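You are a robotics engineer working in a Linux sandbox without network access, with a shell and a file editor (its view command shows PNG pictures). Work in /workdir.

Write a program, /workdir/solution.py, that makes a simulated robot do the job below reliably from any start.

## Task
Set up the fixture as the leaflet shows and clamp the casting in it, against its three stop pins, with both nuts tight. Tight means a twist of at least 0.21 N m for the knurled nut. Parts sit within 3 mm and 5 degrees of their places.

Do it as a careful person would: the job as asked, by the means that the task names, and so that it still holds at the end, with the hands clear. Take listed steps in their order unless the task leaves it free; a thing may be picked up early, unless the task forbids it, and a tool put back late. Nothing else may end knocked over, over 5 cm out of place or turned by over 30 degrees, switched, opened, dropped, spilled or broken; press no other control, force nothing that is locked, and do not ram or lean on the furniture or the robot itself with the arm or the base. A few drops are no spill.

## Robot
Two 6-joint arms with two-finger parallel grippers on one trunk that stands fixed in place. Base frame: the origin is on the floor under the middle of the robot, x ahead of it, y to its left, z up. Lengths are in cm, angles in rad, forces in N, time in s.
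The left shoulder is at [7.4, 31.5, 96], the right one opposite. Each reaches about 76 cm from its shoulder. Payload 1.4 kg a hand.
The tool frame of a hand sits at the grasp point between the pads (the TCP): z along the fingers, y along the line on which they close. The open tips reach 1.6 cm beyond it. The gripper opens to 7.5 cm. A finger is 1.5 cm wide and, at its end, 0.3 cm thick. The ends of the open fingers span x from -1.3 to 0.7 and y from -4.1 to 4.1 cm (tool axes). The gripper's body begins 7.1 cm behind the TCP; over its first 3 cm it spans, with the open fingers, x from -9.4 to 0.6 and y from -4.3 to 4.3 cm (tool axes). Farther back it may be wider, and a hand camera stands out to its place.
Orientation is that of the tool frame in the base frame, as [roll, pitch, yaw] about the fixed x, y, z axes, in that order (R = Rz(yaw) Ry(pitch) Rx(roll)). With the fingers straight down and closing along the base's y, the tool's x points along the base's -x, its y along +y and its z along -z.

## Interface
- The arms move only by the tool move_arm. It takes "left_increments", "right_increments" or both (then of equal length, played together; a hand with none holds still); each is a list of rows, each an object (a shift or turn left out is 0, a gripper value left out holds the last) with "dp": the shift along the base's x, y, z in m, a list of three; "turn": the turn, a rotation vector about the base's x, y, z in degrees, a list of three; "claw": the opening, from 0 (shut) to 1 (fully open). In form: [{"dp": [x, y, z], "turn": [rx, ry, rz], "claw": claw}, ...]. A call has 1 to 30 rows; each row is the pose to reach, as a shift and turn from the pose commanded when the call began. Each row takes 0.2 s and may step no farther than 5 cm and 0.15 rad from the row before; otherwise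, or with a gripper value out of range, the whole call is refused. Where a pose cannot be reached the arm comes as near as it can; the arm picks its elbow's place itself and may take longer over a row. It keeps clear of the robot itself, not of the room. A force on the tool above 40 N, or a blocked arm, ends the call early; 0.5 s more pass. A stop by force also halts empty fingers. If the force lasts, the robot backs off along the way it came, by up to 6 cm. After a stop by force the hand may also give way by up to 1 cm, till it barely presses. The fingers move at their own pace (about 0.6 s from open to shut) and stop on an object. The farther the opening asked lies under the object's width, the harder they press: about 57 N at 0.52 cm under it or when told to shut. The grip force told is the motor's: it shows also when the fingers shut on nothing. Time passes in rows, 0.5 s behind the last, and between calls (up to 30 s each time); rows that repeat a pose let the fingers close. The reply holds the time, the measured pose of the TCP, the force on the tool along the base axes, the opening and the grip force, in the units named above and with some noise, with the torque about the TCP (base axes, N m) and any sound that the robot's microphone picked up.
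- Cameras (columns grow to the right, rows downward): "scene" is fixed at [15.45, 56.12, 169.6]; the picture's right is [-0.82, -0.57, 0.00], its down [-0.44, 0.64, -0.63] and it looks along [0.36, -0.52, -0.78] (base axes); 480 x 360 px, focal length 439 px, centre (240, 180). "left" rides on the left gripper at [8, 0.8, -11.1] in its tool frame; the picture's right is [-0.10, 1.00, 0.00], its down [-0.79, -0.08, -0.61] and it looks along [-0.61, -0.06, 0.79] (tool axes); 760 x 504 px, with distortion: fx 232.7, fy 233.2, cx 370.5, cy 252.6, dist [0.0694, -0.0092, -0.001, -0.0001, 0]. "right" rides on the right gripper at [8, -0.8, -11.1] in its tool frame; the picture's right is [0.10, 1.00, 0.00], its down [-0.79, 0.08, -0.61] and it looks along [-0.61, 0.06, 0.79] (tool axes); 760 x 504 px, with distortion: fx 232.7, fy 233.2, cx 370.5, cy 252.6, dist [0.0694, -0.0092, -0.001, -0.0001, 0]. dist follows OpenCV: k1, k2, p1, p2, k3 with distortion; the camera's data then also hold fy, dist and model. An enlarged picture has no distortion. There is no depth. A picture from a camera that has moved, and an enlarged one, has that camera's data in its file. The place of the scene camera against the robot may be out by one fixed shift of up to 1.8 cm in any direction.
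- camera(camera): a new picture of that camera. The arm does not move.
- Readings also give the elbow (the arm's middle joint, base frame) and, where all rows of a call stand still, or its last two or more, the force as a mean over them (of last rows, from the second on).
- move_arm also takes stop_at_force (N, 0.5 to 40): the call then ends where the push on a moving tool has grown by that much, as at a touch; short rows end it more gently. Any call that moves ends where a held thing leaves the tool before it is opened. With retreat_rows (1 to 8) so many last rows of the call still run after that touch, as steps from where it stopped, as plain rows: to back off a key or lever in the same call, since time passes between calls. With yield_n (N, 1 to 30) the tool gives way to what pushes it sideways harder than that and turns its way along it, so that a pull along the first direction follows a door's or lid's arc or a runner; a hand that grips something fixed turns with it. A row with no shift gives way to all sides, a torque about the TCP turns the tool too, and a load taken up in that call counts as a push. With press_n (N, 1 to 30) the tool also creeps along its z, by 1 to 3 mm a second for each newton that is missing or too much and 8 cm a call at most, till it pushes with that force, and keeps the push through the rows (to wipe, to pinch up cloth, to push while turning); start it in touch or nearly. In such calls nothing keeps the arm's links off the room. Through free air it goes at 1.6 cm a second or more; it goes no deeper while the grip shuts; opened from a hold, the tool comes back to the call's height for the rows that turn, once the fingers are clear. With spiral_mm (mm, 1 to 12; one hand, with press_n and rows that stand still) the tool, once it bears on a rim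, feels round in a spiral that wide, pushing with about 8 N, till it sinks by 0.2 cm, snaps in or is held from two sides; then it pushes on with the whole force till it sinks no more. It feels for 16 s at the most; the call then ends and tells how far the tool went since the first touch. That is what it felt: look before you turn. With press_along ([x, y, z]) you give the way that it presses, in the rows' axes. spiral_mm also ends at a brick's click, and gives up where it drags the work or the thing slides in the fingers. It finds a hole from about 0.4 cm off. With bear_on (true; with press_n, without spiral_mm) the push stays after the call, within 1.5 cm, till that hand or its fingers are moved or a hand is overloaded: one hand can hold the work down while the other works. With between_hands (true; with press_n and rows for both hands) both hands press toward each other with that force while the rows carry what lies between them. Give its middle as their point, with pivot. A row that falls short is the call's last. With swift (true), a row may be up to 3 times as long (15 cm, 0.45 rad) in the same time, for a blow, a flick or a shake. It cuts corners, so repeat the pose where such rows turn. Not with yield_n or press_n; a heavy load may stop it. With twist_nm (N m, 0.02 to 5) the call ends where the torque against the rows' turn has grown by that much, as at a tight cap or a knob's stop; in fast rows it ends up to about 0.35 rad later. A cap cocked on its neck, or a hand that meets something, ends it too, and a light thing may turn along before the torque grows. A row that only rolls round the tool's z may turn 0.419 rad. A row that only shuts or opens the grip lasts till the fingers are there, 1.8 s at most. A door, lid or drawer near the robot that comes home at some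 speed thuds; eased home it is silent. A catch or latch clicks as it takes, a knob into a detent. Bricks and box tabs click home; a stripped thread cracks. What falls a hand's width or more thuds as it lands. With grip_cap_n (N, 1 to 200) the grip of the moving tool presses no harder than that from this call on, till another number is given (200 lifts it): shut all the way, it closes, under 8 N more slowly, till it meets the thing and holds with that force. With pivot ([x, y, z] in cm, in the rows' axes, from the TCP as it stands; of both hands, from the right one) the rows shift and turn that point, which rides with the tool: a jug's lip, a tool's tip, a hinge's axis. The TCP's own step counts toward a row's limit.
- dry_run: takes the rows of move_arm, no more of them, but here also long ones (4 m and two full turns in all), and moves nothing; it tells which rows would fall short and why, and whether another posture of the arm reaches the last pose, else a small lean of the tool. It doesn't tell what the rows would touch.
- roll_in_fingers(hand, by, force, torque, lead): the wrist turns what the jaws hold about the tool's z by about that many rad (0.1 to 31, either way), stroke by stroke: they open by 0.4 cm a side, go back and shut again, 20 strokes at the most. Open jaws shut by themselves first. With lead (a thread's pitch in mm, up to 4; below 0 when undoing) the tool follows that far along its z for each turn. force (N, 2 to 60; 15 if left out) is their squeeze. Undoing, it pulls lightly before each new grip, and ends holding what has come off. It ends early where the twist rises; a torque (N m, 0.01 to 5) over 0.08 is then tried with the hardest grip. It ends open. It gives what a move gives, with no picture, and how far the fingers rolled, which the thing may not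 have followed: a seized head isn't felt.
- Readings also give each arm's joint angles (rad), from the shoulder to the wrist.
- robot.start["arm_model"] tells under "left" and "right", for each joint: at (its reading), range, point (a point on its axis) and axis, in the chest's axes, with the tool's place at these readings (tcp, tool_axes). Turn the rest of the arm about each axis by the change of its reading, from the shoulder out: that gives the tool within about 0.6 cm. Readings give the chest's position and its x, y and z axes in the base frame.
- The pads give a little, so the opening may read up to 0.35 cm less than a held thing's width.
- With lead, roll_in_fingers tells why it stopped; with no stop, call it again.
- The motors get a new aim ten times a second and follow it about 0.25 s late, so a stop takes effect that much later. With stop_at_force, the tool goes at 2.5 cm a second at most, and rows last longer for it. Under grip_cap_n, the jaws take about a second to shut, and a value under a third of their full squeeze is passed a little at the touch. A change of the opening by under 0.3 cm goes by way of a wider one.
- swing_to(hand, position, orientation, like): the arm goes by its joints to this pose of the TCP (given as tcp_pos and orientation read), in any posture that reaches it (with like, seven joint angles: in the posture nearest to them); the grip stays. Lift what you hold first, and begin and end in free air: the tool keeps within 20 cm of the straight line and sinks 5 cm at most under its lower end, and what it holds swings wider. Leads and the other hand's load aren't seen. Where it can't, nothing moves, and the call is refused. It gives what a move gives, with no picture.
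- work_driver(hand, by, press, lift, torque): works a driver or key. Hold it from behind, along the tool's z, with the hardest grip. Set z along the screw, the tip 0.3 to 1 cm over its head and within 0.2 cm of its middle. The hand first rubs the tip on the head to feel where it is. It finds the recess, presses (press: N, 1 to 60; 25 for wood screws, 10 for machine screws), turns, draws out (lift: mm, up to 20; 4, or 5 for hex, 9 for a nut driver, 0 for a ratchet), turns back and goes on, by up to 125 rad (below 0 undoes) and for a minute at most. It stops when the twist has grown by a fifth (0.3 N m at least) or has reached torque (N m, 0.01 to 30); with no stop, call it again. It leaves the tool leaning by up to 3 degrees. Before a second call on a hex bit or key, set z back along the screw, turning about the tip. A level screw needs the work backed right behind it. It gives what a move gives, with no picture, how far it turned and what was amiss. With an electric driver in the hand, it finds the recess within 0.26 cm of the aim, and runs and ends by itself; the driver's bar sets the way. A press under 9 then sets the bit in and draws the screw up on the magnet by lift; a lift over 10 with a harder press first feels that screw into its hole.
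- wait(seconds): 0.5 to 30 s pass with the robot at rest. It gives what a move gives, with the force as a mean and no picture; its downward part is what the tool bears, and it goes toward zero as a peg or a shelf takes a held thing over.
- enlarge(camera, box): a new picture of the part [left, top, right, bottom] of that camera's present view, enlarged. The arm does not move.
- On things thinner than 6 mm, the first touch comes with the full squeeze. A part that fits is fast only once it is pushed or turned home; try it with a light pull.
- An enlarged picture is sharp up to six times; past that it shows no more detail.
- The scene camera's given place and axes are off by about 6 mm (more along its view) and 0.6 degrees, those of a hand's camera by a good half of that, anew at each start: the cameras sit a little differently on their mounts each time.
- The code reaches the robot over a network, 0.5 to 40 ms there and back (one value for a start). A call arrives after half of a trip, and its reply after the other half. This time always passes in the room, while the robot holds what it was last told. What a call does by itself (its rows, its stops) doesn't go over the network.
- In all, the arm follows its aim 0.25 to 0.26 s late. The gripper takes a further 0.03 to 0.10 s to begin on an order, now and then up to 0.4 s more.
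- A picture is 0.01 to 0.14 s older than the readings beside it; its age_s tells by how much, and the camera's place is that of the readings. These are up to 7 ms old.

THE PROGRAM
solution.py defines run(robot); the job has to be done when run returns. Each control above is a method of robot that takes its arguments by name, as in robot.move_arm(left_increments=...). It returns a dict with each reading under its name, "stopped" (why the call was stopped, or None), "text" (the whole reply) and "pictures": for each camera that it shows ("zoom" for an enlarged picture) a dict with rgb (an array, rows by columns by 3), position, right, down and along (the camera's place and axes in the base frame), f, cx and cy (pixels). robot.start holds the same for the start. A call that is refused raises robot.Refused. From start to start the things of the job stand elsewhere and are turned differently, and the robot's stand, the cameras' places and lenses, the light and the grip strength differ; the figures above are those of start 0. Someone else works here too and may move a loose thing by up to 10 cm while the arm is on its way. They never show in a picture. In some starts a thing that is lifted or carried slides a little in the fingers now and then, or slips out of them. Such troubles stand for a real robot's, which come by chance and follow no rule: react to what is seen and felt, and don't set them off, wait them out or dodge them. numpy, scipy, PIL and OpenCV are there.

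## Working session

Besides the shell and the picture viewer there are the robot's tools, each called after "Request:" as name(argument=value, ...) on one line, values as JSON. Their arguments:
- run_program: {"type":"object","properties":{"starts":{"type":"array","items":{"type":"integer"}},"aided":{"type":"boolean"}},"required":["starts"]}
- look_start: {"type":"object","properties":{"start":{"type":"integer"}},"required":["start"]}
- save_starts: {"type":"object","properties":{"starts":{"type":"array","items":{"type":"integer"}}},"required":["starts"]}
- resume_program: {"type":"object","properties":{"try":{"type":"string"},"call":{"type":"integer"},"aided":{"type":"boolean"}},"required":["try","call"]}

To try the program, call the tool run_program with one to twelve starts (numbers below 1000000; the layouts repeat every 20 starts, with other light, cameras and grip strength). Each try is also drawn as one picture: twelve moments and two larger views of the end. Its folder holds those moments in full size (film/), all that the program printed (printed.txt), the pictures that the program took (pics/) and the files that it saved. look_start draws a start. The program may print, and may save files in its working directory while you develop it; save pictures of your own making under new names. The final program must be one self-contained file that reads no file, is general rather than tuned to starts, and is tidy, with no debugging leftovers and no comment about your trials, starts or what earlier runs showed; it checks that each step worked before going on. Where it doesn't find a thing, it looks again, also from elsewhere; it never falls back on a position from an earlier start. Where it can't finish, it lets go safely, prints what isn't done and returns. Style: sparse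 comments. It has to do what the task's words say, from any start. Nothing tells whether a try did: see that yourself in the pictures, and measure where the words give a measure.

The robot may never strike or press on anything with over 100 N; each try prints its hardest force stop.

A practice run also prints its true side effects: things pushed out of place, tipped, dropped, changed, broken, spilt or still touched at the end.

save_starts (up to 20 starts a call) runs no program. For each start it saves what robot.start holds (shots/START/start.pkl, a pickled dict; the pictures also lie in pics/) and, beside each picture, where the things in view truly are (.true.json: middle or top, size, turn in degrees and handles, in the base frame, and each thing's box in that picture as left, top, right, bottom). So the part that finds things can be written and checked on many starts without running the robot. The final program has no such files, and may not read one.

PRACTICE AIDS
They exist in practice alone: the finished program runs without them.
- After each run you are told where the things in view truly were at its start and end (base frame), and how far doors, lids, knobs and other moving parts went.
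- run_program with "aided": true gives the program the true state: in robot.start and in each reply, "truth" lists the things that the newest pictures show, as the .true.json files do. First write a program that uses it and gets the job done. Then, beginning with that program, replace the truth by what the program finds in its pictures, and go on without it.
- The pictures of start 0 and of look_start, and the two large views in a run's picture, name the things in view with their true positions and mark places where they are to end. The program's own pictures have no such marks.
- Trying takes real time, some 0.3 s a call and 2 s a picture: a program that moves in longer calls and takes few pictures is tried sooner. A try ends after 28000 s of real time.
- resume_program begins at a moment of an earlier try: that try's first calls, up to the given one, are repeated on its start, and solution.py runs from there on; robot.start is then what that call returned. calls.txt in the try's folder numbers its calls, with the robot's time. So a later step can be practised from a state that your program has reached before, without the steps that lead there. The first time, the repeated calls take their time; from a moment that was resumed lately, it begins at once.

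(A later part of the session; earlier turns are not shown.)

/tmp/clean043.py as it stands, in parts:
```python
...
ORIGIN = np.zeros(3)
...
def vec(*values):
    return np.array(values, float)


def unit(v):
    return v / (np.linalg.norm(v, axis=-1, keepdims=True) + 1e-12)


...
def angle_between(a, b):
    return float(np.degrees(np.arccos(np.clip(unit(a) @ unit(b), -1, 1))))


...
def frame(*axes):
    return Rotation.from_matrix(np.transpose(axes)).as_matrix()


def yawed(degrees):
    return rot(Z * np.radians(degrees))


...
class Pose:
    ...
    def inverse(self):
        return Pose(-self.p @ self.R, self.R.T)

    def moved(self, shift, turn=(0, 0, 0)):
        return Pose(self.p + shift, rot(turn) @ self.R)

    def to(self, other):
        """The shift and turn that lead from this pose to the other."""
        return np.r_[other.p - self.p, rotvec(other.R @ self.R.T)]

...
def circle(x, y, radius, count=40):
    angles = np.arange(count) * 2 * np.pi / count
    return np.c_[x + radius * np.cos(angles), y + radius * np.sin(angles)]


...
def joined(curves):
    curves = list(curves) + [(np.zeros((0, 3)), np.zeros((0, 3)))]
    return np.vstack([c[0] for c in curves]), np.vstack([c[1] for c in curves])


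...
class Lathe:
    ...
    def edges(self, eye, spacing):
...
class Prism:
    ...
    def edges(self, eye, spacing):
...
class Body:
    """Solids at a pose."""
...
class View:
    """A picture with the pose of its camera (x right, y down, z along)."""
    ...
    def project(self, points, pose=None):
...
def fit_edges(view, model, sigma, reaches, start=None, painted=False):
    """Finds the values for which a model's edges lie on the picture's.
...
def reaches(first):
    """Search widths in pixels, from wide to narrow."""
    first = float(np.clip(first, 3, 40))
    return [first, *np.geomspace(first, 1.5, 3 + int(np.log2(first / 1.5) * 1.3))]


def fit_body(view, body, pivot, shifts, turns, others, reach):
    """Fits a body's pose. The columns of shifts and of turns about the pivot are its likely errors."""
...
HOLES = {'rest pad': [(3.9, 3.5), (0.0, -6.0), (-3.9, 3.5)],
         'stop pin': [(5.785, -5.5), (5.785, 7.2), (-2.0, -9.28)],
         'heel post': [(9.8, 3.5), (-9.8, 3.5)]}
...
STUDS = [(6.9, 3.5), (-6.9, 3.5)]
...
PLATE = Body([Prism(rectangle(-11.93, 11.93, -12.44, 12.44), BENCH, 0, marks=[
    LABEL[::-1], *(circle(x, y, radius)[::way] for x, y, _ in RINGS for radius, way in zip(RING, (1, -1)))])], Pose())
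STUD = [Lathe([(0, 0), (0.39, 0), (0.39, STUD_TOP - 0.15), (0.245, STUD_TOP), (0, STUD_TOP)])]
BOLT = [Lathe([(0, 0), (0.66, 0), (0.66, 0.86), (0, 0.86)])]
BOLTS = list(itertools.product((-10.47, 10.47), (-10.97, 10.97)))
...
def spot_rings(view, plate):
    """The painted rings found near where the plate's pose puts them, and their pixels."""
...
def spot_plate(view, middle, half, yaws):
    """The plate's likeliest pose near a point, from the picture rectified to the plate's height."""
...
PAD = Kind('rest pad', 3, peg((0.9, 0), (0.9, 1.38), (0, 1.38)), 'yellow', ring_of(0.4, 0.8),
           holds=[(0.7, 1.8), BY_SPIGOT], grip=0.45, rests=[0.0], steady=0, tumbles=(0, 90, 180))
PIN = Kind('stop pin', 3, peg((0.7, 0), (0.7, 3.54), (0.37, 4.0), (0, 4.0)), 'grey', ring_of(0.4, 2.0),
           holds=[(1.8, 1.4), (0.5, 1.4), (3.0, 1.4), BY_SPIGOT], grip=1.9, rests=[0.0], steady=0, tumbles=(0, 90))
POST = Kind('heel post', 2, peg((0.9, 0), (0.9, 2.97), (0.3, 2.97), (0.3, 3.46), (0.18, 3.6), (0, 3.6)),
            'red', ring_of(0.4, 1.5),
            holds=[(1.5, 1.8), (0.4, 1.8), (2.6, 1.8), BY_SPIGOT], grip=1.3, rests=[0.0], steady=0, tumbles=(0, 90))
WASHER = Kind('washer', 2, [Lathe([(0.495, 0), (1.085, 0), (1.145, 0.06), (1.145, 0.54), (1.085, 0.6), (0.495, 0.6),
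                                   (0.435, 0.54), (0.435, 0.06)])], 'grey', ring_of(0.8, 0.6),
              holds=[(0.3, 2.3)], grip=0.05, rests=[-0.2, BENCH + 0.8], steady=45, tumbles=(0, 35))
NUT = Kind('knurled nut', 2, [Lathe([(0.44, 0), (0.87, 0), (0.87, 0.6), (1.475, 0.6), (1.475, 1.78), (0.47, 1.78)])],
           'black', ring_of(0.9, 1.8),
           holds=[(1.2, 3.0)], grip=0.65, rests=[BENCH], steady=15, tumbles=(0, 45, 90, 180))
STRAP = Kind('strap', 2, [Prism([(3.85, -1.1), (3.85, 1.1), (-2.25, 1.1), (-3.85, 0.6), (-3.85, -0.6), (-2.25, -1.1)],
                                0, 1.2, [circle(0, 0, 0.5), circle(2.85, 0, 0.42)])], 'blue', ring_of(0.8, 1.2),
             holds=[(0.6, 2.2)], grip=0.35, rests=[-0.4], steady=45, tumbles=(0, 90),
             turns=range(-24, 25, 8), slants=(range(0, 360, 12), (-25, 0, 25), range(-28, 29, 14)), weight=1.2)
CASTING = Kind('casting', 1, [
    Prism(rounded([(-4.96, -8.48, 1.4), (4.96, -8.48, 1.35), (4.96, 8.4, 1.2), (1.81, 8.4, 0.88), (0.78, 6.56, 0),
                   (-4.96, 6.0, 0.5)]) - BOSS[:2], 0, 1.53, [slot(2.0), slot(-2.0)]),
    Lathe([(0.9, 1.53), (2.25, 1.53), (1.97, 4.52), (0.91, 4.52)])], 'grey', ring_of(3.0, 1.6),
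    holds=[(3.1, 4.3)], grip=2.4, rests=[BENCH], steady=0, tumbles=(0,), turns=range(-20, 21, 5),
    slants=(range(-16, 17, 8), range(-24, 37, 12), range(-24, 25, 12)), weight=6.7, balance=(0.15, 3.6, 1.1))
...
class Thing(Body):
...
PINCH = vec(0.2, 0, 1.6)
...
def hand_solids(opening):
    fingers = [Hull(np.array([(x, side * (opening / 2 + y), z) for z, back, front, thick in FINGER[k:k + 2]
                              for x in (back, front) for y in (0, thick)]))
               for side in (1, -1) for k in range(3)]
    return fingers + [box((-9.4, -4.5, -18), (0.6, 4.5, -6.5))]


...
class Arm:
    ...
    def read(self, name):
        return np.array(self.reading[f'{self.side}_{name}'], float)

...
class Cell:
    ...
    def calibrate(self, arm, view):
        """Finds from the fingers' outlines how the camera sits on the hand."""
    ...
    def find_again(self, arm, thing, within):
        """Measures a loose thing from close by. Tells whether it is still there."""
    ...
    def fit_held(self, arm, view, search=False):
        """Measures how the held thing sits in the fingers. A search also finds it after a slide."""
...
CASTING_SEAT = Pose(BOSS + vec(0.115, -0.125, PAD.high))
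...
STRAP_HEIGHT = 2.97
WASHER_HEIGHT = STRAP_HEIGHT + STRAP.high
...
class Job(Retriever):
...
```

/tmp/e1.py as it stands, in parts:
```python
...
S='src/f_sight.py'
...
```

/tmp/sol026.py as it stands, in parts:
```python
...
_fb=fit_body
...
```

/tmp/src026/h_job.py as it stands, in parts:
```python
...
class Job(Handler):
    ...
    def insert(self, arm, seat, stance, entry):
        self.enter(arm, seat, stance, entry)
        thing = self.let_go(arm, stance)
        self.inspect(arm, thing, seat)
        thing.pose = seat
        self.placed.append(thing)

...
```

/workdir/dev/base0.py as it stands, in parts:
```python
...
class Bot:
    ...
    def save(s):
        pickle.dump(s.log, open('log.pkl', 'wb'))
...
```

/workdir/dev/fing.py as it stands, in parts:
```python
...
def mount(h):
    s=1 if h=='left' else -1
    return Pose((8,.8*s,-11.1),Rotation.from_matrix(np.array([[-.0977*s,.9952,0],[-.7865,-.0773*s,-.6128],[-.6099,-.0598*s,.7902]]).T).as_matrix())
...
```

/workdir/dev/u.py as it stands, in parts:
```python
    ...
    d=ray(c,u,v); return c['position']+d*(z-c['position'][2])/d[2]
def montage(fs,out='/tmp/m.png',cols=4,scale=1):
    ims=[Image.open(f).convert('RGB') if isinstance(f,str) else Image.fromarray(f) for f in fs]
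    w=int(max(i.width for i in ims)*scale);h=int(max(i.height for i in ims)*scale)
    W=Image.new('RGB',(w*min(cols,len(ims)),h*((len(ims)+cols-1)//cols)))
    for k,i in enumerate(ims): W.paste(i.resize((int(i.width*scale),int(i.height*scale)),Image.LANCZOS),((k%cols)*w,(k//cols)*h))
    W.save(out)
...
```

```bash
cd /workdir; cat src/c_vision.py; sed -n 136,153p src/d_parts.py
```

```text
# ---------------------------------------------------------------- pictures

class View:
    """A picture with the pose of its camera (x right, y down, z along)."""

    def __init__(self, picture, pose):
        self.pose = pose
        self.rgb = picture['rgb']
        self.f = vec(picture['f'], picture.get('fy', picture['f']))
        self.centre = vec(picture['cx'], picture['cy']) - 0.5
        self.dist = picture.get('dist')
        self.size = vec(*self.rgb.shape[1::-1])
        self.bright = np.percentile(self.rgb[::4, ::4], 90)
        self.tone = cv2.GaussianBlur(self.rgb.astype(np.float32) + 40, (0, 0), 0.7)

    def project(self, points, pose=None):
        pose = pose or self.pose
        local = (points - pose.p) @ pose.R
        xy = local[..., :2] / np.maximum(local[..., 2:], 0.05)
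        if self.dist is not None:
            k1, k2, p1, p2 = self.dist[:4]
            x, y = xy[..., 0], xy[..., 1]
            r = np.minimum(x * x + y * y, 4.5)
            s = 1 + k1 * r + k2 * r * r
            xy = np.stack([x * s + 2 * p1 * x * y + p2 * (r + 2 * x * x),
                           y * s + 2 * p2 * x * y + p1 * (r + 2 * y * y)], -1)
        return xy * self.f + self.centre

    def rays(self, pixels):
        xy = (np.asarray(pixels, float).reshape(-1, 2) - self.centre) / self.f
        if self.dist is not None:
            xy = cv2.undistortPointsIter(xy[:, None], np.eye(3), np.array(self.dist, float),
                                         None, None, (3, 20, 1e-9))[:, 0]
        return np.c_[xy, np.ones(len(xy))] @ self.pose.R.T

    def on_plane(self, pixels, height):
        rays = self.rays(pixels)
        return self.pose.p + rays * (height - self.pose.p[2]) / np.minimum(rays[:, 2:], -1e-3)

    def scale(self, point):
        """Pixels per cm at a point."""
        return self.f[0] / max((point - self.pose.p) @ self.pose.R[:, 2], 1.0)

    def shows(self, pixels):
        return ((pixels > 2) & (pixels < self.size - 3)).all(-1)

    def colour(self, points):
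        pixels = self.project(points)
        pixels = pixels[self.shows(pixels)]
        return np.median(sample(self.rgb, pixels[None])[0], 0) if len(pixels) else None


class Camera:
    def __init__(self, robot, name):
        self.robot, self.name, self.lens = robot, name, robot.start['pictures'][name]
        self.first_pose = Pose(self.lens['position'], frame(*(self.lens[axis] for axis in ('right', 'down', 'along'))))

    def view(self, pose, point=None, half_width=None):
        """A picture taken from a pose, enlarged round a point if one is given."""
        if point is None:
            return View(self.robot.camera(camera=self.name)['pictures'][self.name], pose)
        whole = View(self.lens, pose)
        half = np.clip(half_width * whole.scale(point) / whole.size[0], 1 / 12, 0.395) * whole.size
        middle = np.clip(whole.project(point), half, whole.size - half)
        picture = self.robot.enlarge(camera=self.name, box=[round(v) for v in (*middle - half, *middle + half)])
        return View(picture['pictures']['zoom'], pose)


def sample(image, pixels):
    return cv2.remap(image, pixels.astype(np.float32), None, cv2.INTER_LINEAR,
                     borderMode=cv2.BORDER_REPLICATE)


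def differences(before, after):
    """How clearly each pixel differs from an earlier view from about the same place, from 0 to 1."""
    greys = [cv2.cvtColor(view.rgb, cv2.COLOR_RGB2GRAY) for view in (after, before)]
    corners = cv2.goodFeaturesToTrack(greys[0], 400, 0.005, 8)
    moved = cv2.calcOpticalFlowPyrLK(*greys, corners, None, maxLevel=4)[0]
    warp = cv2.findHomography(corners, moved, cv2.RANSAC, 1.0)[0]
    old = cv2.warpPerspective(np.log(before.tone), np.eye(3) if warp is None else warp, greys[0].shape[::-1],
                              flags=cv2.INTER_LINEAR | cv2.WARP_INVERSE_MAP, borderMode=cv2.BORDER_REPLICATE)
    new = np.log(after.tone)
    new -= np.median((new - old)[::4, ::4], (0, 1))
    around = np.ones((3, 3))
    excess = np.maximum(new - cv2.dilate(old, around), cv2.erode(old, around) - new).max(2)
    return np.clip((excess - 0.03) / 0.15, 0, 1)


def edge_field(tone, blur, floor=0.012):
    """Edge directions as doubled angles, of length near 1 on an edge of any contrast."""
    gx, gy = (cv2.Sobel(np.log(tone), cv2.CV_32F, a, b) / 8 for a, b in ((1, 0), (0, 1)))
    xx, yy, xy = (gx * gx).mean(2), (gy * gy).mean(2), (gx * gy).mean(2)
    field = np.dstack([xx - yy, 2 * xy]) / (xx + yy + floor ** 2)[..., None]
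    return cv2.GaussianBlur(field, (0, 0), blur)


def doubled(normals):
    return np.stack([normals[..., 0] ** 2 - normals[..., 1] ** 2,
                     2 * normals[..., 0] * normals[..., 1]], -1)


def image_normals(view, points, tangents, camera=None):
    pixels = view.project(points, camera)
    along = unit(view.project(points + 0.01 * tangents, camera) - pixels)
    return pixels, along[..., ::-1] * vec(-1, 1)


def agreement(view, field, points, tangents, shifts, camera=None, even=0.0):
    """How well an enlarged picture's edges agree with a shape's, for each shift of the shape.

    With even near 1 all directions of its edges count alike, so that one straight line is no match.
    """
    camera = camera or view.pose
    lens = camera.R @ np.array([[view.f[0], 0, 0], [0, view.f[1], 0], [*view.centre, 1]])
    u, v, depth = (np.float32(a)[:, None] + np.float32(b)
                   for a, b in zip((shifts @ lens).T, ((points - camera.p) @ lens).T))
    depth = np.maximum(depth, 0.1)
    normals = doubled(image_normals(view, points, tangents, camera)[1])
    weights = np.exp(3 * normals @ normals.T).mean(1, keepdims=True) ** -even
    found = cv2.remap(field, u / depth, v / depth, cv2.INTER_NEAREST)
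    return found.reshape(len(shifts), -1) @ np.float32(normals * weights / weights.sum()).ravel()


def likeness(view, field, body, others=()):
    """How well a picture shows a body's edges of all directions."""
    points, tangents = body.edges(view.pose.p, 0.15, others)
    if not len(points):
        return 0.0
    return agreement(view, field, body.pose(points), tangents @ body.pose.R.T, ORIGIN[None], even=0.9)[0]


def edge_offsets(view, pixels, normals, reach, rising):
    """How far along each normal the likeliest edge lies, and how strong it is."""
    steps = np.arange(-np.ceil(reach) - 1, np.ceil(reach) + 1.1, 0.5)
    line = pixels[:, None] + normals[:, None] * steps[:, None]
    side = normals[:, None, ::-1] * vec(-1, 1)
    profile = sum(sample(view.tone, line + k * side) for k in (-1.2, 0, 1.2)) / 3
    change = profile[:, 2:] - profile[:, :-2]
    slope = np.sqrt((change ** 2).mean(2)) * ~(rising[:, None] & (change.sum(2) < 0))
    before, here, after = slope[:, :-2], slope[:, 1:-1], slope[:, 2:]
    steps = steps[2:-2]
    contrast = here / profile[:, 2:-2].mean(2)
    merit = np.sqrt(contrast) * ((here >= before) & (here > after)) * np.exp(-0.7 * (steps / reach) ** 2)
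    rows, best = np.arange(len(pixels)), merit.argmax(1)
    a, b, c = before[rows, best], here[rows, best], after[rows, best]
    offsets = steps[best] + np.clip(0.25 * (a - c) / np.minimum(a - 2 * b + c, -1e-9), -0.25, 0.25)
    return offsets, contrast[rows, best] * (merit[rows, best] > 0)


class Fit:
    def __init__(self, values, spread, support, count):
        self.values, self.spread, self.support, self.count = values, spread, support, count


def fit_edges(view, model, sigma, reaches, start=None, painted=False):
    """Finds the values for which a model's edges lie on the picture's.

    model(values, frozen) gives the edge points, their tangents, the camera's pose and what it
    needs to give the same points again for values nearby. The values' prior is 0 +- sigma.
    Painted edges lie at height 0 and have their bright side to the right.
    """
    sigma = np.asarray(sigma, float)
    values = np.zeros(len(sigma)) if start is None else np.array(start, float)
    spread, support, count = np.diag(sigma ** 2), 0.0, 0
    for reach in reaches:
        points, tangents, camera, frozen = model(values, None)
        pixels, normals = image_normals(view, points, tangents, camera)
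        keep = view.shows(pixels)
        if keep.sum() < 12:
            return Fit(values, np.diag(sigma ** 2), 0.0, 0)
        pixels, normals = pixels[keep], normals[keep]
        offsets, strength = edge_offsets(view, pixels, normals, reach, painted & (points[keep, 2] == 0))
        slopes = []
        for step in np.diag(sigma * 1e-3):
            points, _, camera, _ = model(values + step, frozen)
            slopes.append(((view.project(points[keep], camera) - pixels) * normals).sum(1) * 1e3)
        slopes = np.array(slopes).T
        trust = np.clip((strength - 0.004) / 0.02, 0, 1)
        change, noise = np.zeros(len(sigma)), max(reach / 4, 0.5)
        for width in (4, 2, 1, 1):
            miss = offsets - slopes @ change
            weight = trust / (1 + (miss / (width * noise)) ** 2) ** 2 / (3 * noise) ** 2
            normal = slopes.T @ (slopes * weight[:, None]) + np.eye(len(sigma))
            change = np.linalg.solve(normal, slopes.T @ (weight * offsets) - values / sigma)
        values = values + change * sigma
        spread = np.linalg.inv(normal) * np.outer(sigma, sigma)
        agree = (np.abs(offsets - slopes @ change) < max(1.0, reach / 2.5)) & (strength > 0.009)
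        support, count = float(agree.mean()), int(agree.sum())
    return Fit(values, spread, support, count)


def reaches(first):
    """Search widths in pixels, from wide to narrow."""
    first = float(np.clip(first, 3, 40))
    return [first, *np.geomspace(first, 1.5, 3 + int(np.log2(first / 1.5) * 1.3))]


def fit_body(view, body, pivot, shifts, turns, others, reach):
    """Fits a body's pose. The columns of shifts and of turns about the pivot are its likely errors."""
    start = body.pose
    spacing = float(np.clip(4 / view.scale(pivot), 0.08, 0.4))

    def posed(values):
        return start.turned_about(pivot, turns @ values[3:]).moved(shifts @ values[:3])

    def model(values, frozen):
        pose = posed(values)
        frozen = frozen or Body(body.solids, pose).edges(view.pose.p, spacing, others, 0.08)
        return pose(frozen[0]), frozen[1] @ pose.R.T, view.pose, frozen

    fit = fit_edges(view, model, np.ones(6), reaches(reach * view.scale(pivot)))
    fit.pose = posed(fit.values)
    return fit


def likely_poses(view, solids, poses, half, step, others=()):
    """Tries a shape's poses, each shifted about within a level square. The best come first."""
    field = edge_field(view.tone, max(0.55 * step * view.scale(poses[0].p), 0.7))
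    tiles = int(np.ceil(half / (25 * step)))
    steps = np.arange(-half / tiles, half / tiles + step / 2, step)
    shifts, found = grid(steps, steps).reshape(-1, 3), []
    for tile in itertools.product(*[np.linspace(-half, half, 2 * tiles + 1)[1::2]] * 2, [0]):
        if not view.shows(view.project(poses[0].p + tile + shifts[::7])).any():
            continue
        for pose in (pose.moved(tile) for pose in poses):
            points, tangents = Body(solids, pose).edges(view.pose.p, 3 * step, others)
            if len(points) < 10:
                continue
            some = np.linspace(0, len(points) - 1, min(len(points), 90)).astype(int)
            scores = agreement(view, field, pose(points[some]), tangents[some] @ pose.R.T, shifts, even=0.5)
            square = scores.reshape(len(steps), -1)
            peaks = np.flatnonzero((square == cv2.dilate(square, np.ones((7, 7)))) & (square > 0.15))
            found += [(float(scores[k]), pose, shifts[k]) for k in peaks]
    return [pose.moved(shift) for _, pose, shift in sorted(found, key=lambda entry: -entry[0])[:400]]
    return rounded([(x - 0.69, 4.6, 0.67), (x + 0.69, 4.6, 0.67), (x + 0.69, 10.2, 0.34), (x - 0.69, 10.2, 0.34)])


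BOSS = vec(0, -4.95, 0)
BY_SPIGOT = (-0.85, 0.97)
PAD = Kind('rest pad', 3, peg((0.9, 0), (0.9, 1.38), (0, 1.38)), 'yellow', ring_of(0.4, 0.8),
           holds=[(0.7, 1.8), BY_SPIGOT], grip=0.45, rests=[0.0], steady=0, tumbles=(0, 90, 180))
PIN = Kind('stop pin', 3, peg((0.7, 0), (0.7, 3.54), (0.37, 4.0), (0, 4.0)), 'grey', ring_of(0.4, 2.0),
           holds=[(1.8, 1.4), (0.5, 1.4), (3.0, 1.4), BY_SPIGOT], grip=1.9, rests=[0.0], steady=0, tumbles=(0, 90))
POST = Kind('heel post', 2, peg((0.9, 0), (0.9, 2.97), (0.3, 2.97), (0.3, 3.46), (0.18, 3.6), (0, 3.6)),
            'red', ring_of(0.4, 1.5),
            holds=[(1.5, 1.8), (0.4, 1.8), (2.6, 1.8), BY_SPIGOT], grip=1.3, rests=[0.0], steady=0, tumbles=(0, 90))
WASHER = Kind('washer', 2, [Lathe([(0.495, 0), (1.085, 0), (1.145, 0.06), (1.145, 0.54), (1.085, 0.6), (0.495, 0.6),
                                   (0.435, 0.54), (0.435, 0.06)])], 'grey', ring_of(0.8, 0.6),
              holds=[(0.3, 2.3)], grip=0.05, rests=[-0.2, BENCH + 0.8], steady=45, tumbles=(0, 35))
NUT = Kind('knurled nut', 2, [Lathe([(0.44, 0), (0.87, 0), (0.87, 0.6), (1.475, 0.6), (1.475, 1.78), (0.47, 1.78)])],
           'black', ring_of(0.9, 1.8),
           holds=[(1.2, 3.0)], grip=0.65, rests=[BENCH], steady=15, tumbles=(0, 45, 90, 180))
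```

```bash
cd /workdir; cat > dev/nutfit.py <<'EOF'
import sys,json,types,numpy as np,cv2
sys.path.insert(0,'/workdir');sys.path.insert(0,'/tmp')
import importlib.util
sp=importlib.util.spec_from_file_location('S','/tmp/clean043.py');S=importlib.util.module_from_spec(sp);sp.loader.exec_module(S)
globals().update(vars(S))
from PIL import Image
np.set_printoptions(precision=2,suppress=True,linewidth=200,floatmode='fixed',sign=' ')
def load(d,n):
    j=json.load(open(f'{d}/pics/{n:03d}_zoom.json'));j['rgb']=np.array(Image.open(f'{d}/pics/{n:03d}_zoom.png').convert('RGB'))
    cam=Pose(vec(*j['position'])-vec(52,0,76),frame(j['right'],j['down'],j['along']))
    return View(j,cam)
MOUNT=Pose((8,.8,-11.1),frame([-.1,1,0],[-.79,-.08,-.61],[-.61,-.06,.79]))
def bodies(near_nut=False):
    b=[Thing(k,Pose((x,y,0))) for k in (PAD,PIN,POST) for x,y in HOLES[k.name]]+[Thing(CASTING,CASTING_SEAT)]
    b+=[Thing(STRAP,Pose((x,y,STRAP_HEIGHT),yawed(0 if x>0 else 180))) for x,y in STUDS]+[Thing(WASHER,Pose((x,y,WASHER_HEIGHT))) for x,y in STUDS]
    return b+[Body(STUD,Pose((x,y,0))) for x,y in STUDS]+[Body(BOLT,Pose((x,y,0))) for x,y in BOLTS]
def locate(view,opening,guess=None,stud=None):
    cam0=view.pose;B=bodies()
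    if stud is not None and opening<3.5: B=B+[Thing(NUT,Pose(stud+6*Z))]
    best=None
    starts=[guess] if guess is not None else []
    plate=spot_plate(view,ORIGIN,6,range(-9,10,3))[1];rings,pixels=spot_rings(view,plate)
    starts.append(plate.inverse()*cam0)
    for cam in starts:
        for it in range(2):
            root=np.diag([.5]*3+[.03]*3)
            screens=B+[Body(hand_solids(opening)[:6],cam*MOUNT.inverse())]
            def model(values,frozen):
                pose=cam.moved(*np.split(root@values,2))
                if not frozen:
                    p,t=PLATE.edges(pose.p,.2,screens,.15);cur=[(p[p[:,2]==0],t[p[:,2]==0])]
                    for body in B:
                        if getattr(body,'kind',None) in (PIN,POST,CASTING) or body.solids is STUD:
                            p,t=body.edges(pose.p,.2,[s for s in screens if s is not body],.1);cur.append((body.pose(p[p[:,2]>.1]),t[p[:,2]>.1]@body.pose.R.T))
                    frozen=joined(cur)
                return *frozen,pose,frozen
            fit=fit_edges(view,model,np.ones(6),reaches(25 if it==0 else 6),painted=True)
            cam=cam.moved(*np.split(root@fit.values,2))
        if best is None or fit.support>best[0]: best=fit.support,cam
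    view.pose=best[1];return best[0],B
def draw(view,pts,col):
    if getattr(view,'im',None) is None: view.im=cv2.resize(view.rgb,None,fx=2,fy=2,interpolation=cv2.INTER_CUBIC)
    for p in view.project(pts): cv2.circle(view.im,(int(round((p[0]+.25)*16)),int(round((p[1]+.25)*16))),7,col,-1,cv2.LINE_AA,3)
if __name__=='S' or True:
  if len(sys.argv)>2:
    d=sys.argv[1];stud=vec(*STUDS[int(sys.argv[2])],0);corr=None;ims=[]
    for n in map(int,sys.argv[3:]):
        view=load(d,n);read=view.pose
        s,B=locate(view,3.0,corr*read if corr else None,stud);corr=view.pose*read.inverse()
        tool=view.pose*MOUNT.inverse();pinch=tool(PINCH);ray=unit(pinch-view.pose.p)
        hand=Body(hand_solids(2.9)[:6],tool);out=[]
        for dep in np.arange(-1,1.1,.25):
          for dx in(-.3,0,.3):
            f=fit_body(view,Body(NUT.solids,Pose(pinch-.65*Z+dep*ray+dx*tool.R[:,0])),pinch,np.eye(3)*.4,np.diag([.06,.06,1e-4]),[hand],.3)
            out.append((f.support,f.pose))
        out.sort(key=lambda e:-e[0])
        print(n,'plate %.2f'%s,'read',read.p,'cam',view.pose.p,'pinch',pinch-stud,'ray',ray)
        for sup,p in out[:4]: print('     %.2f'%sup,p.p-stud,(p.R[:,2][:2]*57.3))
        b=Body(NUT.solids,out[0][1]);draw(view,b.pose(b.edges(view.pose.p,.1,[hand])[0]),(255,0,255))
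        for x in B[-6:-4]: draw(view,x.pose(x.edges(view.pose.p,.1)[0]),(0,255,0))
        c=(view.project(stud+6.5*Z)*2).astype(int);im=view.im[max(c[1]-200,0):c[1]+200,c[0]-200:c[0]+200]
        ims.append((255*(im/255.)**.55).astype(np.uint8))
    Image.fromarray(np.hstack([cv2.resize(i,(400,400)) for i in ims])).save('/tmp/m.png')
EOF
python3 dev/nutfit.py runs/043_start110 1 756 759 762 765 770
```

```text
756 plate 0.75 read [-15.58  10.97  17.85] cam [-16.02  11.09  17.66] pinch [-1.74  1.52  6.20] ray [ 0.49 -0.41 -0.77]
     0.52 [-1.00  0.51  4.89] [-1.23  2.30]
     0.51 [-1.43  0.99  5.49] [-0.20 -1.05]
     0.49 [-1.17  0.62  5.00] [ 0.49  1.19]
     0.46 [-1.37  0.80  5.32] [ 1.29  1.62]
759 plate 0.75 read [-15.94  11.11  17.15] cam [-16.34  11.30  16.89] pinch [-1.68  1.61  5.75] ray [ 0.52 -0.41 -0.75]
     0.54 [-1.13  0.72  4.63] [-0.72  1.86]
     0.53 [-1.32  0.89  4.89] [ 0.14  2.31]
     0.50 [-0.98  0.63  4.47] [-1.55  2.03]
     0.49 [-1.31  1.04  5.01] [-2.01 -0.03]
762 plate 0.75 read [-16.30  11.32  16.77] cam [-16.67  11.49  16.55] pinch [-1.67  1.63  5.75] ray [ 0.54 -0.43 -0.72]
     0.52 [-1.00  0.67  4.45] [-0.85  1.56]
     0.51 [-1.17  0.76  4.71] [-1.33  2.66]
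     0.50 [-1.11  0.73  4.65] [-1.77  2.57]
     0.48 [-1.60  1.07  5.24] [ 0.04  3.25]
765 plate 0.76 read [-16.43  11.50  16.36] cam [-16.83  11.65  16.17] pinch [-1.67  1.62  5.59] ray [ 0.55 -0.44 -0.71]
     0.47 [-1.25  0.80  4.63] [-1.57  2.75]
     0.47 [-1.44  1.19  4.92] [-1.15  0.27]
     0.46 [-1.14  0.74  4.48] [-1.46  2.29]
     0.45 [-1.85  1.42  5.42] [-0.16  2.52]
770 plate 0.75 read [-15.95  11.05  17.12] cam [-16.31  11.21  16.92] pinch [-1.66  1.63  5.70] ray [ 0.52 -0.41 -0.75]
     0.48 [-0.97  1.34  4.16] [ 0.77 -0.74]
     0.47 [-1.02  0.88  4.55] [-1.76 -0.97]
     0.46 [-1.31  0.91  4.87] [-0.06  2.25]
     0.45 [-1.22  0.88  4.72] [ 0.00  1.17]
```

View /tmp/m.png

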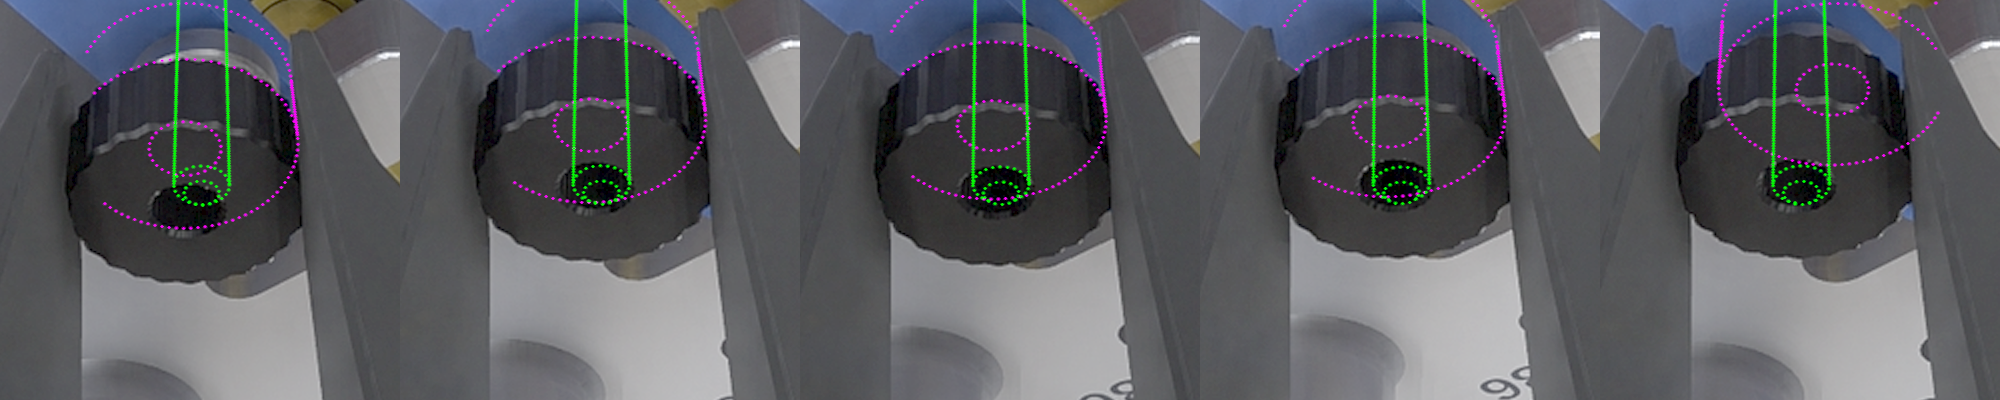

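```bash
cd /workdir; ls runs/043_start110/pics | grep -E "^6[3-8].*png" | tr '\n' ' '; python3 - <<'EOF'
s=open('/workdir/dev/nutfit.py').read()
s=s.replace("for dep in np.arange(-1,1.1,.25):","for dep in np.arange(-1,1.1,.5):").replace("for dx in(-.3,0,.3):","for dx,dy in itertools.product((-1.5,-1,-.5,0,.5),(-.3,0,.3)):").replace("+dx*tool.R[:,0])","+dx*unit(np.cross(tool.R[:,1],ray))+dy*tool.R[:,1])")
open('/workdir/dev/nutfit.py','w').write(s)
EOF
python3 dev/nutfit.py runs/043_start110 0 655 657 660 664; cp /tmp/m.png /tmp/m1.png;  python3 dev/nutfit.py runs/043_start110 1 754 756 759 765 770; python3 -c "
from PIL import Image
a,b=Image.open('/tmp/m1.png'),Image.open('/tmp/m.png');m=Image.new('RGB',(2000,800));m.paste(a,(0,0));m.paste(b,(0,400));m.save('/tmp/m.png')"
```

```text
633_zoom.png 637_zoom.png 639_zoom.png 640_zoom.png 641_zoom.png 643_zoom.png 645_zoom.png 655_zoom.png 657_zoom.png 660_zoom.png 664_zoom.png 666_zoom.png 679_zoom.png 655 plate 0.70 read [-4.90 10.29 14.40] cam [-5.43 10.61 14.23] pinch [-0.34  0.23  8.58] ray [ 0.80 -0.46 -0.38]
     0.95 [-0.07 -0.35  7.79] [-0.26 -0.51]
     0.95 [-0.07 -0.35  7.79] [-0.26 -0.53]
     0.94 [-0.18 -0.30  7.83] [-0.01 -0.44]
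     0.94 [-0.18 -0.30  7.83] [-0.03 -0.45]
657 plate 0.73 read [-4.61 11.02 13.29] cam [-5.23 11.13 13.08] pinch [-0.06  0.81  7.56] ray [ 0.81 -0.46 -0.37]
     0.89 [ 0.16  0.27  6.79] [-0.42 -0.25]
     0.89 [ 0.18  0.26  6.78] [-0.47 -0.25]
     0.89 [ 0.18  0.26  6.78] [-0.47 -0.26]
     0.89 [ 0.16  0.27  6.79] [-0.40 -0.26]
660 plate 0.76 read [-4.63 10.87 13.01] cam [-5.23 11.02 12.80] pinch [-0.20  0.53  7.17] ray [ 0.80 -0.47 -0.38]
     0.93 [ 0.03 -0.05  6.39] [ 0.39  0.59]
     0.92 [ 0.00 -0.03  6.40] [ 0.46  0.60]
     0.92 [ 0.01 -0.03  6.40] [ 0.45  0.59]
     0.92 [ 0.03 -0.05  6.39] [ 0.38  0.57]
664 plate 0.70 read [-4.76 10.79 11.98] cam [-5.35 11.00 11.79] pinch [-0.28  0.49  6.28] ray [ 0.80 -0.47 -0.37]
     0.90 [-0.04 -0.08  5.49] [-0.22  0.04]
     0.90 [-0.04 -0.08  5.49] [-0.22  0.04]
     0.89 [-0.07 -0.06  5.50] [-0.16  0.02]
     0.89 [-0.07 -0.06  5.50] [-0.16  0.02]
754 plate 0.77 read [-15.62  10.34  19.44] cam [-15.94  10.60  19.18] pinch [-1.53  0.92  7.86] ray [ 0.50 -0.41 -0.76]
     0.90 [-0.89 -0.00  7.67] [ 2.22 -0.18]
     0.90 [-0.90 -0.00  7.68] [ 2.28 -0.12]
     0.88 [-0.54 -0.24  7.33] [-1.32  2.20]
     0.88 [-0.54 -0.23  7.33] [-1.34  2.13]
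756 plate 0.75 read [-15.58  10.97  17.85] cam [-16.02  11.09  17.66] pinch [-1.74  1.52  6.20] ray [ 0.49 -0.41 -0.77]
     0.81 [-1.09  0.58  5.97] [ 2.62 -0.65]
     0.81 [-1.09  0.58  5.97] [ 2.59 -0.68]
     0.81 [-0.74  0.36  5.63] [-0.90  1.66]
     0.80 [-0.74  0.36  5.64] [-0.86  1.67]
759 plate 0.76 read [-15.94  11.11  17.15] cam [-16.34  11.30  16.89] pinch [-1.68  1.61  5.75] ray [ 0.52 -0.41 -0.75]
     0.82 [-0.71  0.48  5.28] [-2.26  2.23]
     0.82 [-0.71  0.48  5.27] [-2.27  2.21]
     0.80 [-1.03  0.68  5.57] [ 1.06  0.29]
     0.80 [-1.03  0.67  5.56] [ 1.02  0.28]
765 plate 0.76 read [-16.43  11.50  16.36] cam [-16.83  11.65  16.17] pinch [-1.67  1.62  5.59] ray [ 0.55 -0.44 -0.71]
     0.80 [-0.98  0.65  5.43] [-1.69  2.01]
     0.79 [-0.99  0.66  5.44] [-1.65  2.03]
     0.78 [-1.16  0.76  5.57] [-0.64  1.65]
     0.77 [-1.16  0.76  5.58] [-0.62  1.65]
770 plate 0.75 read [-15.95  11.05  17.12] cam [-16.31  11.22  16.92] pinch [-1.67  1.64  5.70] ray [ 0.52 -0.41 -0.75]
     0.83 [-0.73  0.52  5.24] [-2.15  1.58]
     0.82 [-0.73  0.52  5.25] [-2.08  1.61]
     0.81 [-1.01  0.70  5.51] [ 1.15 -0.19]
     0.81 [-1.01  0.70  5.50] [ 1.13 -0.20]
```

View /tmp/m.png

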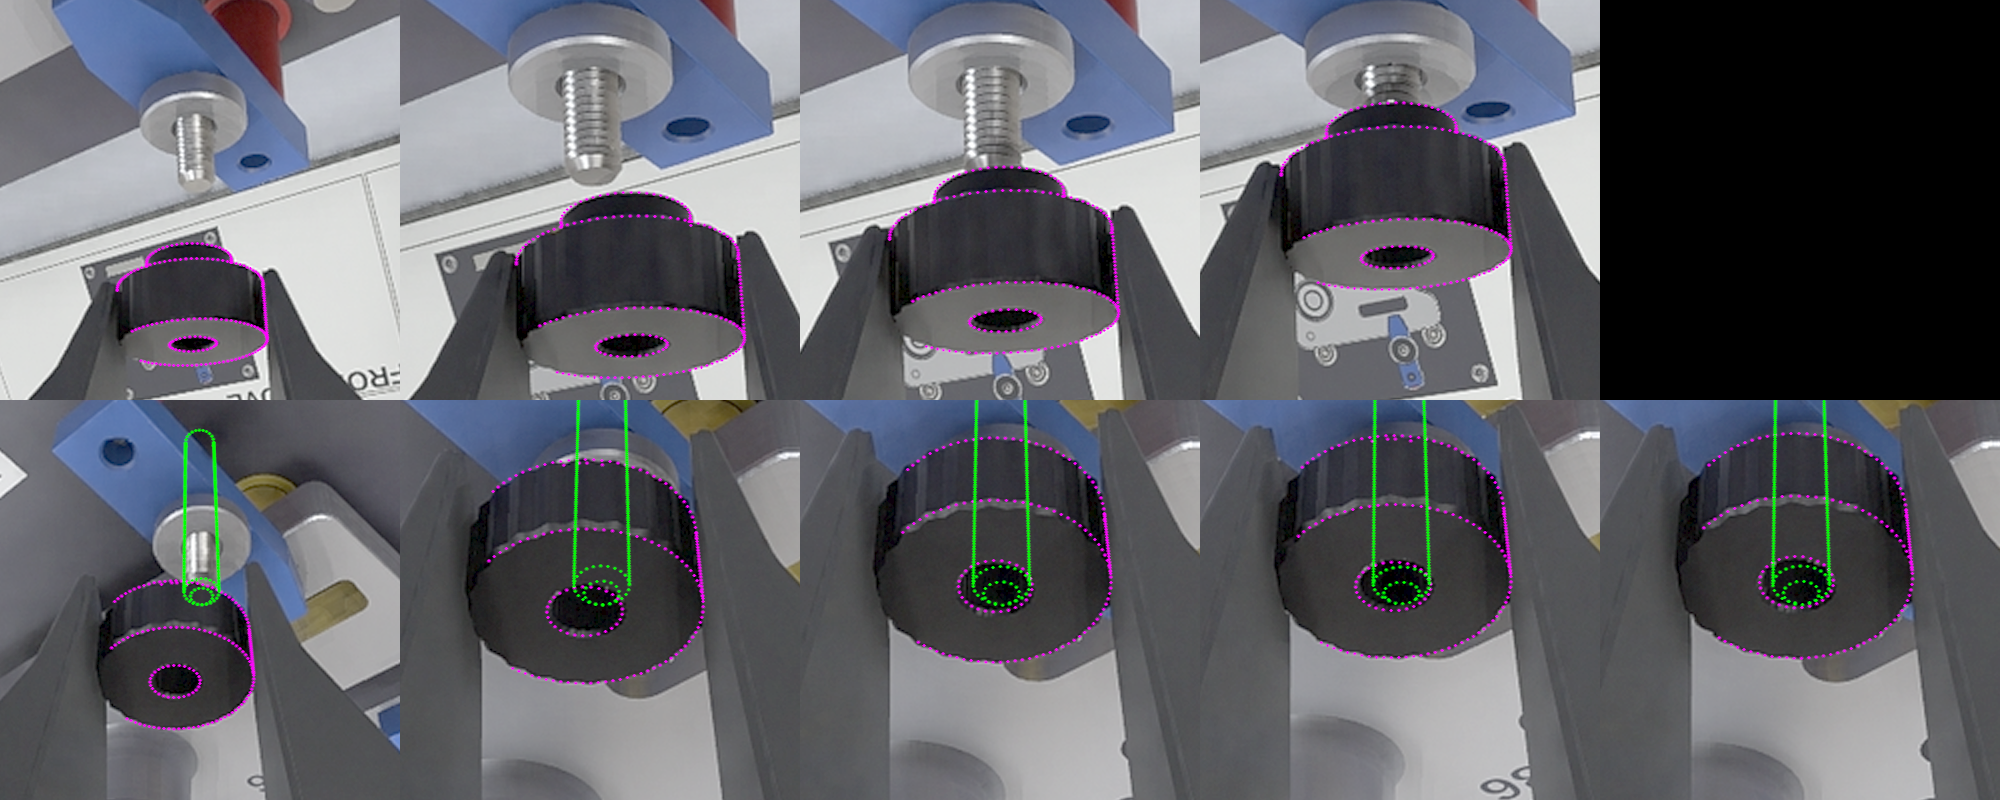

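```bash
cd /workdir; cat > dev/nf2.py <<'EOF'
import sys;sys.argv=sys.argv[:1]
exec(open('/workdir/dev/nutfit.py').read())
import pickle
d='runs/043_start110'
r=types.SimpleNamespace(start=pickle.load(open('/workdir/shots/10/start.pkl','rb')),Refused=Exception)
c=Job(r);arm=c.left
j=json.load(open(d+'/pics/000_left.json'));print(j)
class A:  # stand-in arm
    width=7.5;held=None
    def hand(s): return Body(hand_solids(round(s.width,1))+[],s.pose)
a=A();a.mount=arm.mount;print('nominal',arm.mount.p,MOUNT.p,np.degrees(MOUNT.to(arm.mount)[3:]))
v=load(d,17);a.pose=v.pose*a.mount.inverse();print(c.calibrate(a,v),a.mount.p,np.degrees(arm.mount.to(a.mount)[3:]))
M=a.mount
def nutfit(view,tool,width,z=None):
    pinch=tool(PINCH);ray=unit(pinch-view.pose.p);hand=Body(hand_solids(width)[:6],tool);out=[]
    for dep,dx in itertools.product((-1,0,1),(-2.5,-2,-1.5,-1,-.5,0,.5,1,1.5,2,2.5,3)):
        f=fit_body(view,Body(NUT.solids,Pose(pinch-.65*Z+dep*ray+dx*unit(np.cross(tool.R[:,1],ray)))),pinch,np.eye(3)*.4,np.diag([.02,.02,1e-4]),[hand],.3)
        out.append((f.support,f.pose))
    s,p=max(out,key=lambda e:e[0]);return s,p
for n,w in ((643,5),(645,5),(655,2.9),(660,2.9),(746,5),(748,5),(754,2.9),(759,2.9)):
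    v=load(d,n)
    if w<4: locate(v,3.0,None,vec(*STUDS[n>700],0))
    tool=v.pose*M.inverse();s,p=nutfit(v,tool,w)
    print(n,'%.2f'%s,'nut',p.p,'pinch-nut',tool(PINCH)-p.p,'grip point in tool',tool.inverse()(p(.65*Z))-PINCH,'tilt %.0f'%angle_between(tool.R[:,2],-Z))
EOF
python3 dev/nf2.py
```

```text
{'position': [21.85, 26.56, 110.15], 'right': [0.0982, 0.9951, -0.0051], 'down': [0.7868, -0.0745, 0.6128], 'along': [0.6094, -0.0642, -0.7902], 'f': 232.7, 'cx': 370.5, 'cy': 252.6, 'fy': 233.2, 'dist': [0.0694, -0.0092, -0.001, -0.0001, 0], 'model': 'radial', 'age_s': 0.022}
nominal [  7.96   0.82 -11.09] [  8.00   0.80 -11.10] [ 0.10 -0.05 -0.12]
True [  8.08   1.19 -11.27] [ 0.07  0.06 -0.16]
643 0.37 nut [-9.45 22.34  2.97] pinch-nut [-0.24  0.08 -0.87] grip point in tool [-1.03 -0.02 -1.15] tilt 33
645 0.73 nut [-9.33 22.96 -2.59] pinch-nut [-0.80  0.39  1.32] grip point in tool [-0.36 -0.24  1.04] tilt 33
655 0.95 nut [ 6.91  3.12  7.75] pinch-nut [-0.38  0.19  0.73] grip point in tool [-0.30  0.00  0.31] tilt 36
660 0.94 nut [ 6.90  3.50  6.41] pinch-nut [-0.23  0.10  0.67] grip point in tool [-0.19  0.01  0.17] tilt 36
746 0.54 nut [-8.81 29.37 -0.34] pinch-nut [ 0.80  0.02  2.22] grip point in tool [ 0.98 -0.03  1.47] tilt 7
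748 0.69 nut [-7.57 29.33 -2.11] pinch-nut [-0.74  0.02  0.70] grip point in tool [-0.75 -0.01  0.13] tilt 6
754 0.89 nut [-7.66  3.45  7.57] pinch-nut [-0.90  0.58  0.14] grip point in tool [-1.14  0.02 -0.34] tilt 9
759 0.83 nut [-7.87  4.19  5.53] pinch-nut [-0.83  0.54  0.06] grip point in tool [-1.08  0.02 -0.41] tilt 10
```

```bash
cd /workdir; cat > dev/nf3.py <<'EOF'
import sys,os;sys.argv=sys.argv[:1]
exec(open('/workdir/dev/nutfit.py').read().replace("'/tmp/clean043.py'","os.environ.get('SRC','/tmp/clean043.py')"))
import pickle
d='runs/043_start110'
r=types.SimpleNamespace(start=pickle.load(open('/workdir/shots/10/start.pkl','rb')),Refused=Exception)
c=Job(r);arm=c.left
class A:
    width=7.5;held=None
    def hand(s): return Body(hand_solids(round(s.width,1))+[],s.pose)
    def look(s,*a): return s.view
a=A();a.mount=arm.mount
v=load(d,17);a.pose=v.pose*a.mount.inverse();c.calibrate(a,v);M=a.mount
fits=[];_fb=S.fit_body
def fb(*a,**k):
    f=_fb(*a,**k);fits.append(f);return f
S.fit_body=fb
rng=np.random.default_rng(0)
v1,v2=load(d,746),load(d,748);ims=[]
for k in range(6):
    a.width=5.0;a.view=v1;a.pose=v1.pose*M.inverse()
    t=Thing(NUT,Pose(a.pose(PINCH)-4.28*Z+rng.normal(0,.2,3)));c.loose=[t];p0=t.pose.p;fits.clear()
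    ok=c.find_again(a,t,1.8);print('prior',p0,ok,t.pose.p,'lean %.1f'%t.pose.lean,['%.2f %s'%(f.support,f.pose.p) for f in fits])
    if k==0: draw(v1,t.pose(t.edges(v1.pose.p,.1)[0]),(255,0,255))
    a.view=v2;a.pose=v2.pose*M.inverse();fits.clear()
    ok=c.find_again(a,t,.4);print('    then',ok,t.pose.p,'lean %.1f'%t.pose.lean,['%.2f'%f.support for f in fits])
    if k==0: draw(v2,t.pose(t.edges(v2.pose.p,.1)[0]),(255,0,255))
c.loose=[];c.placed=[b for b in bodies() if isinstance(b,Thing)]
V={}
for n in (754,756,759,762,765,770):
    V[n]=load(d,n);locate(V[n],3.0,None,vec(*STUDS[1],0))
for off in ((0,0,0),(.2,0,-.2),(-.3,0,-.3),(-1.7,0,-1)):
    a.width=2.9;a.pose=V[754].pose*M.inverse()
    a.held=Thing(NUT,Pose());a.in_hand=(a.pose.inverse()*Pose(a.pose(PINCH)-.65*Z)).moved(vec(*off));print(off)
    for n,v in V.items():
        a.pose=v.pose*M.inverse();fits.clear()
        ok=c.fit_held(a,v,n==754);print('  ',n,ok,a.held.pose.p-vec(*STUDS[1],0),'lean %.1f'%a.held.pose.lean,a.in_hand(.65*Z)-PINCH,['%.2f'%f.support for f in fits])
Image.fromarray(np.hstack([(255*(x.im[100:800,400:1100]/255.)**.55).astype(np.uint8) for x in (v1,v2)])).save('/tmp/m.png')
EOF
python3 dev/nf3.py
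```

```text
prior [-7.99 29.36 -2.26] True [-7.39 29.36 -2.29] lean 0.4 ['0.69 [-7.39 29.36 -2.29]', '0.39 [-7.76 29.41 -2.62]', '0.47 [-8.08 29.75 -2.51]']
    then True [-7.28 29.32 -2.38] lean 0.5 ['0.68']
prior [-7.99 29.28 -2.32] True [-7.38 29.36 -2.30] lean 0.4 ['0.70 [-7.38 29.36 -2.30]', '0.46 [-8.08 29.75 -2.64]']
    then True [-7.28 29.32 -2.38] lean 0.4 ['0.68']
prior [-7.75 29.58 -2.53] True [-7.37 29.35 -2.32] lean 0.4 ['0.71 [-7.37 29.35 -2.32]', '0.37 [-7.70 29.42 -2.73]']
    then True [-7.24 29.30 -2.42] lean 0.4 ['0.68']
prior [-8.27 29.27 -2.38] True [-7.38 29.36 -2.31] lean 0.3 ['0.70 [-7.38 29.36 -2.31]', '0.38 [-7.74 29.41 -2.66]', '0.47 [-8.08 29.75 -2.64]']
    then True [-7.27 29.32 -2.38] lean 0.4 ['0.68']
prior [-8.48 29.35 -2.64] True [-7.35 29.36 -2.34] lean 0.4 ['0.70 [-7.35 29.36 -2.34]', '0.40 [-7.68 29.42 -2.80]']
    then True [-7.27 29.32 -2.38] lean 0.4 ['0.68']
prior [-8.16 29.28 -2.45] True [-7.38 29.36 -2.31] lean 0.4 ['0.71 [-7.38 29.36 -2.31]', '0.38 [-7.71 29.42 -2.70]']
    then True [-7.24 29.30 -2.42] lean 0.4 ['0.68']
(0, 0, 0)
   754 True [-0.78 -0.03  7.58] lean 1.6 [-1.12  0.02 -0.36] ['0.38', '0.41', '0.48', '0.83', '0.81']
   756 True [-1.01  0.58  5.91] lean 2.4 [-1.12  0.01 -0.36] ['0.70']
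   759 True [-0.95  0.67  5.50] lean 0.5 [-1.11  0.01 -0.37] ['0.76']
   762 True [-0.94  0.67  5.55] lean 1.6 [-1.10  0.01 -0.38] ['0.74']
   765 True [-0.94  0.67  5.41] lean 2.7 [-1.10  0.01 -0.38] ['0.79']
   770 True [-0.95  0.68  5.45] lean 1.1 [-1.10  0.00 -0.38] ['0.77']
(0.2, 0, -0.2)
   754 True [-0.91  0.07  7.70] lean 2.7 [-1.00  0.03 -0.50] ['0.40', '0.42', '0.45', '0.82', '0.82']
   756 True [-1.11  0.68  6.03] lean 3.1 [-1.01  0.04 -0.50] ['0.73']
   759 True [-1.03  0.76  5.60] lean 1.1 [-1.01  0.04 -0.49] ['0.74']
   762 True [-1.02  0.75  5.63] lean 0.9 [-1.02  0.03 -0.48] ['0.81']
   765 True [-1.01  0.74  5.49] lean 2.2 [-1.03  0.03 -0.48] ['0.75']
   770 True [-1.01  0.76  5.53] lean 1.5 [-1.03  0.03 -0.47] ['0.76']
(-0.3, 0, -0.3)
   754 True [-0.77 -0.04  7.57] lean 1.5 [-1.14  0.02 -0.34] ['0.43', '0.39', '0.50', '0.83', '0.79']
   756 True [-1.00  0.57  5.90] lean 2.3 [-1.13  0.01 -0.35] ['0.70']
   759 True [-0.94  0.66  5.49] lean 0.4 [-1.12  0.01 -0.36] ['0.75']
   762 True [-0.94  0.67  5.54] lean 1.7 [-1.11  0.01 -0.37] ['0.74']
   765 True [-0.94  0.67  5.41] lean 2.7 [-1.11  0.01 -0.38] ['0.79']
   770 True [-0.95  0.68  5.45] lean 1.0 [-1.11  0.00 -0.37] ['0.77']
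(-1.7, 0, -1)
   754 True [-0.82 -0.00  7.61] lean 1.8 [-1.09  0.02 -0.39] ['0.43', '0.51', '0.50', '0.83', '0.81']
   756 True [-1.03  0.60  5.94] lean 2.6 [-1.09  0.02 -0.40] ['0.75']
   759 True [-0.97  0.69  5.52] lean 0.7 [-1.09  0.02 -0.40] ['0.79']
   762 True [-0.96  0.69  5.56] lean 1.4 [-1.09  0.01 -0.40] ['0.76']
   765 True [-0.96  0.68  5.43] lean 2.6 [-1.09  0.02 -0.40] ['0.81']
   770 True [-0.96  0.70  5.46] lean 1.2 [-1.09  0.01 -0.39] ['0.77']
```

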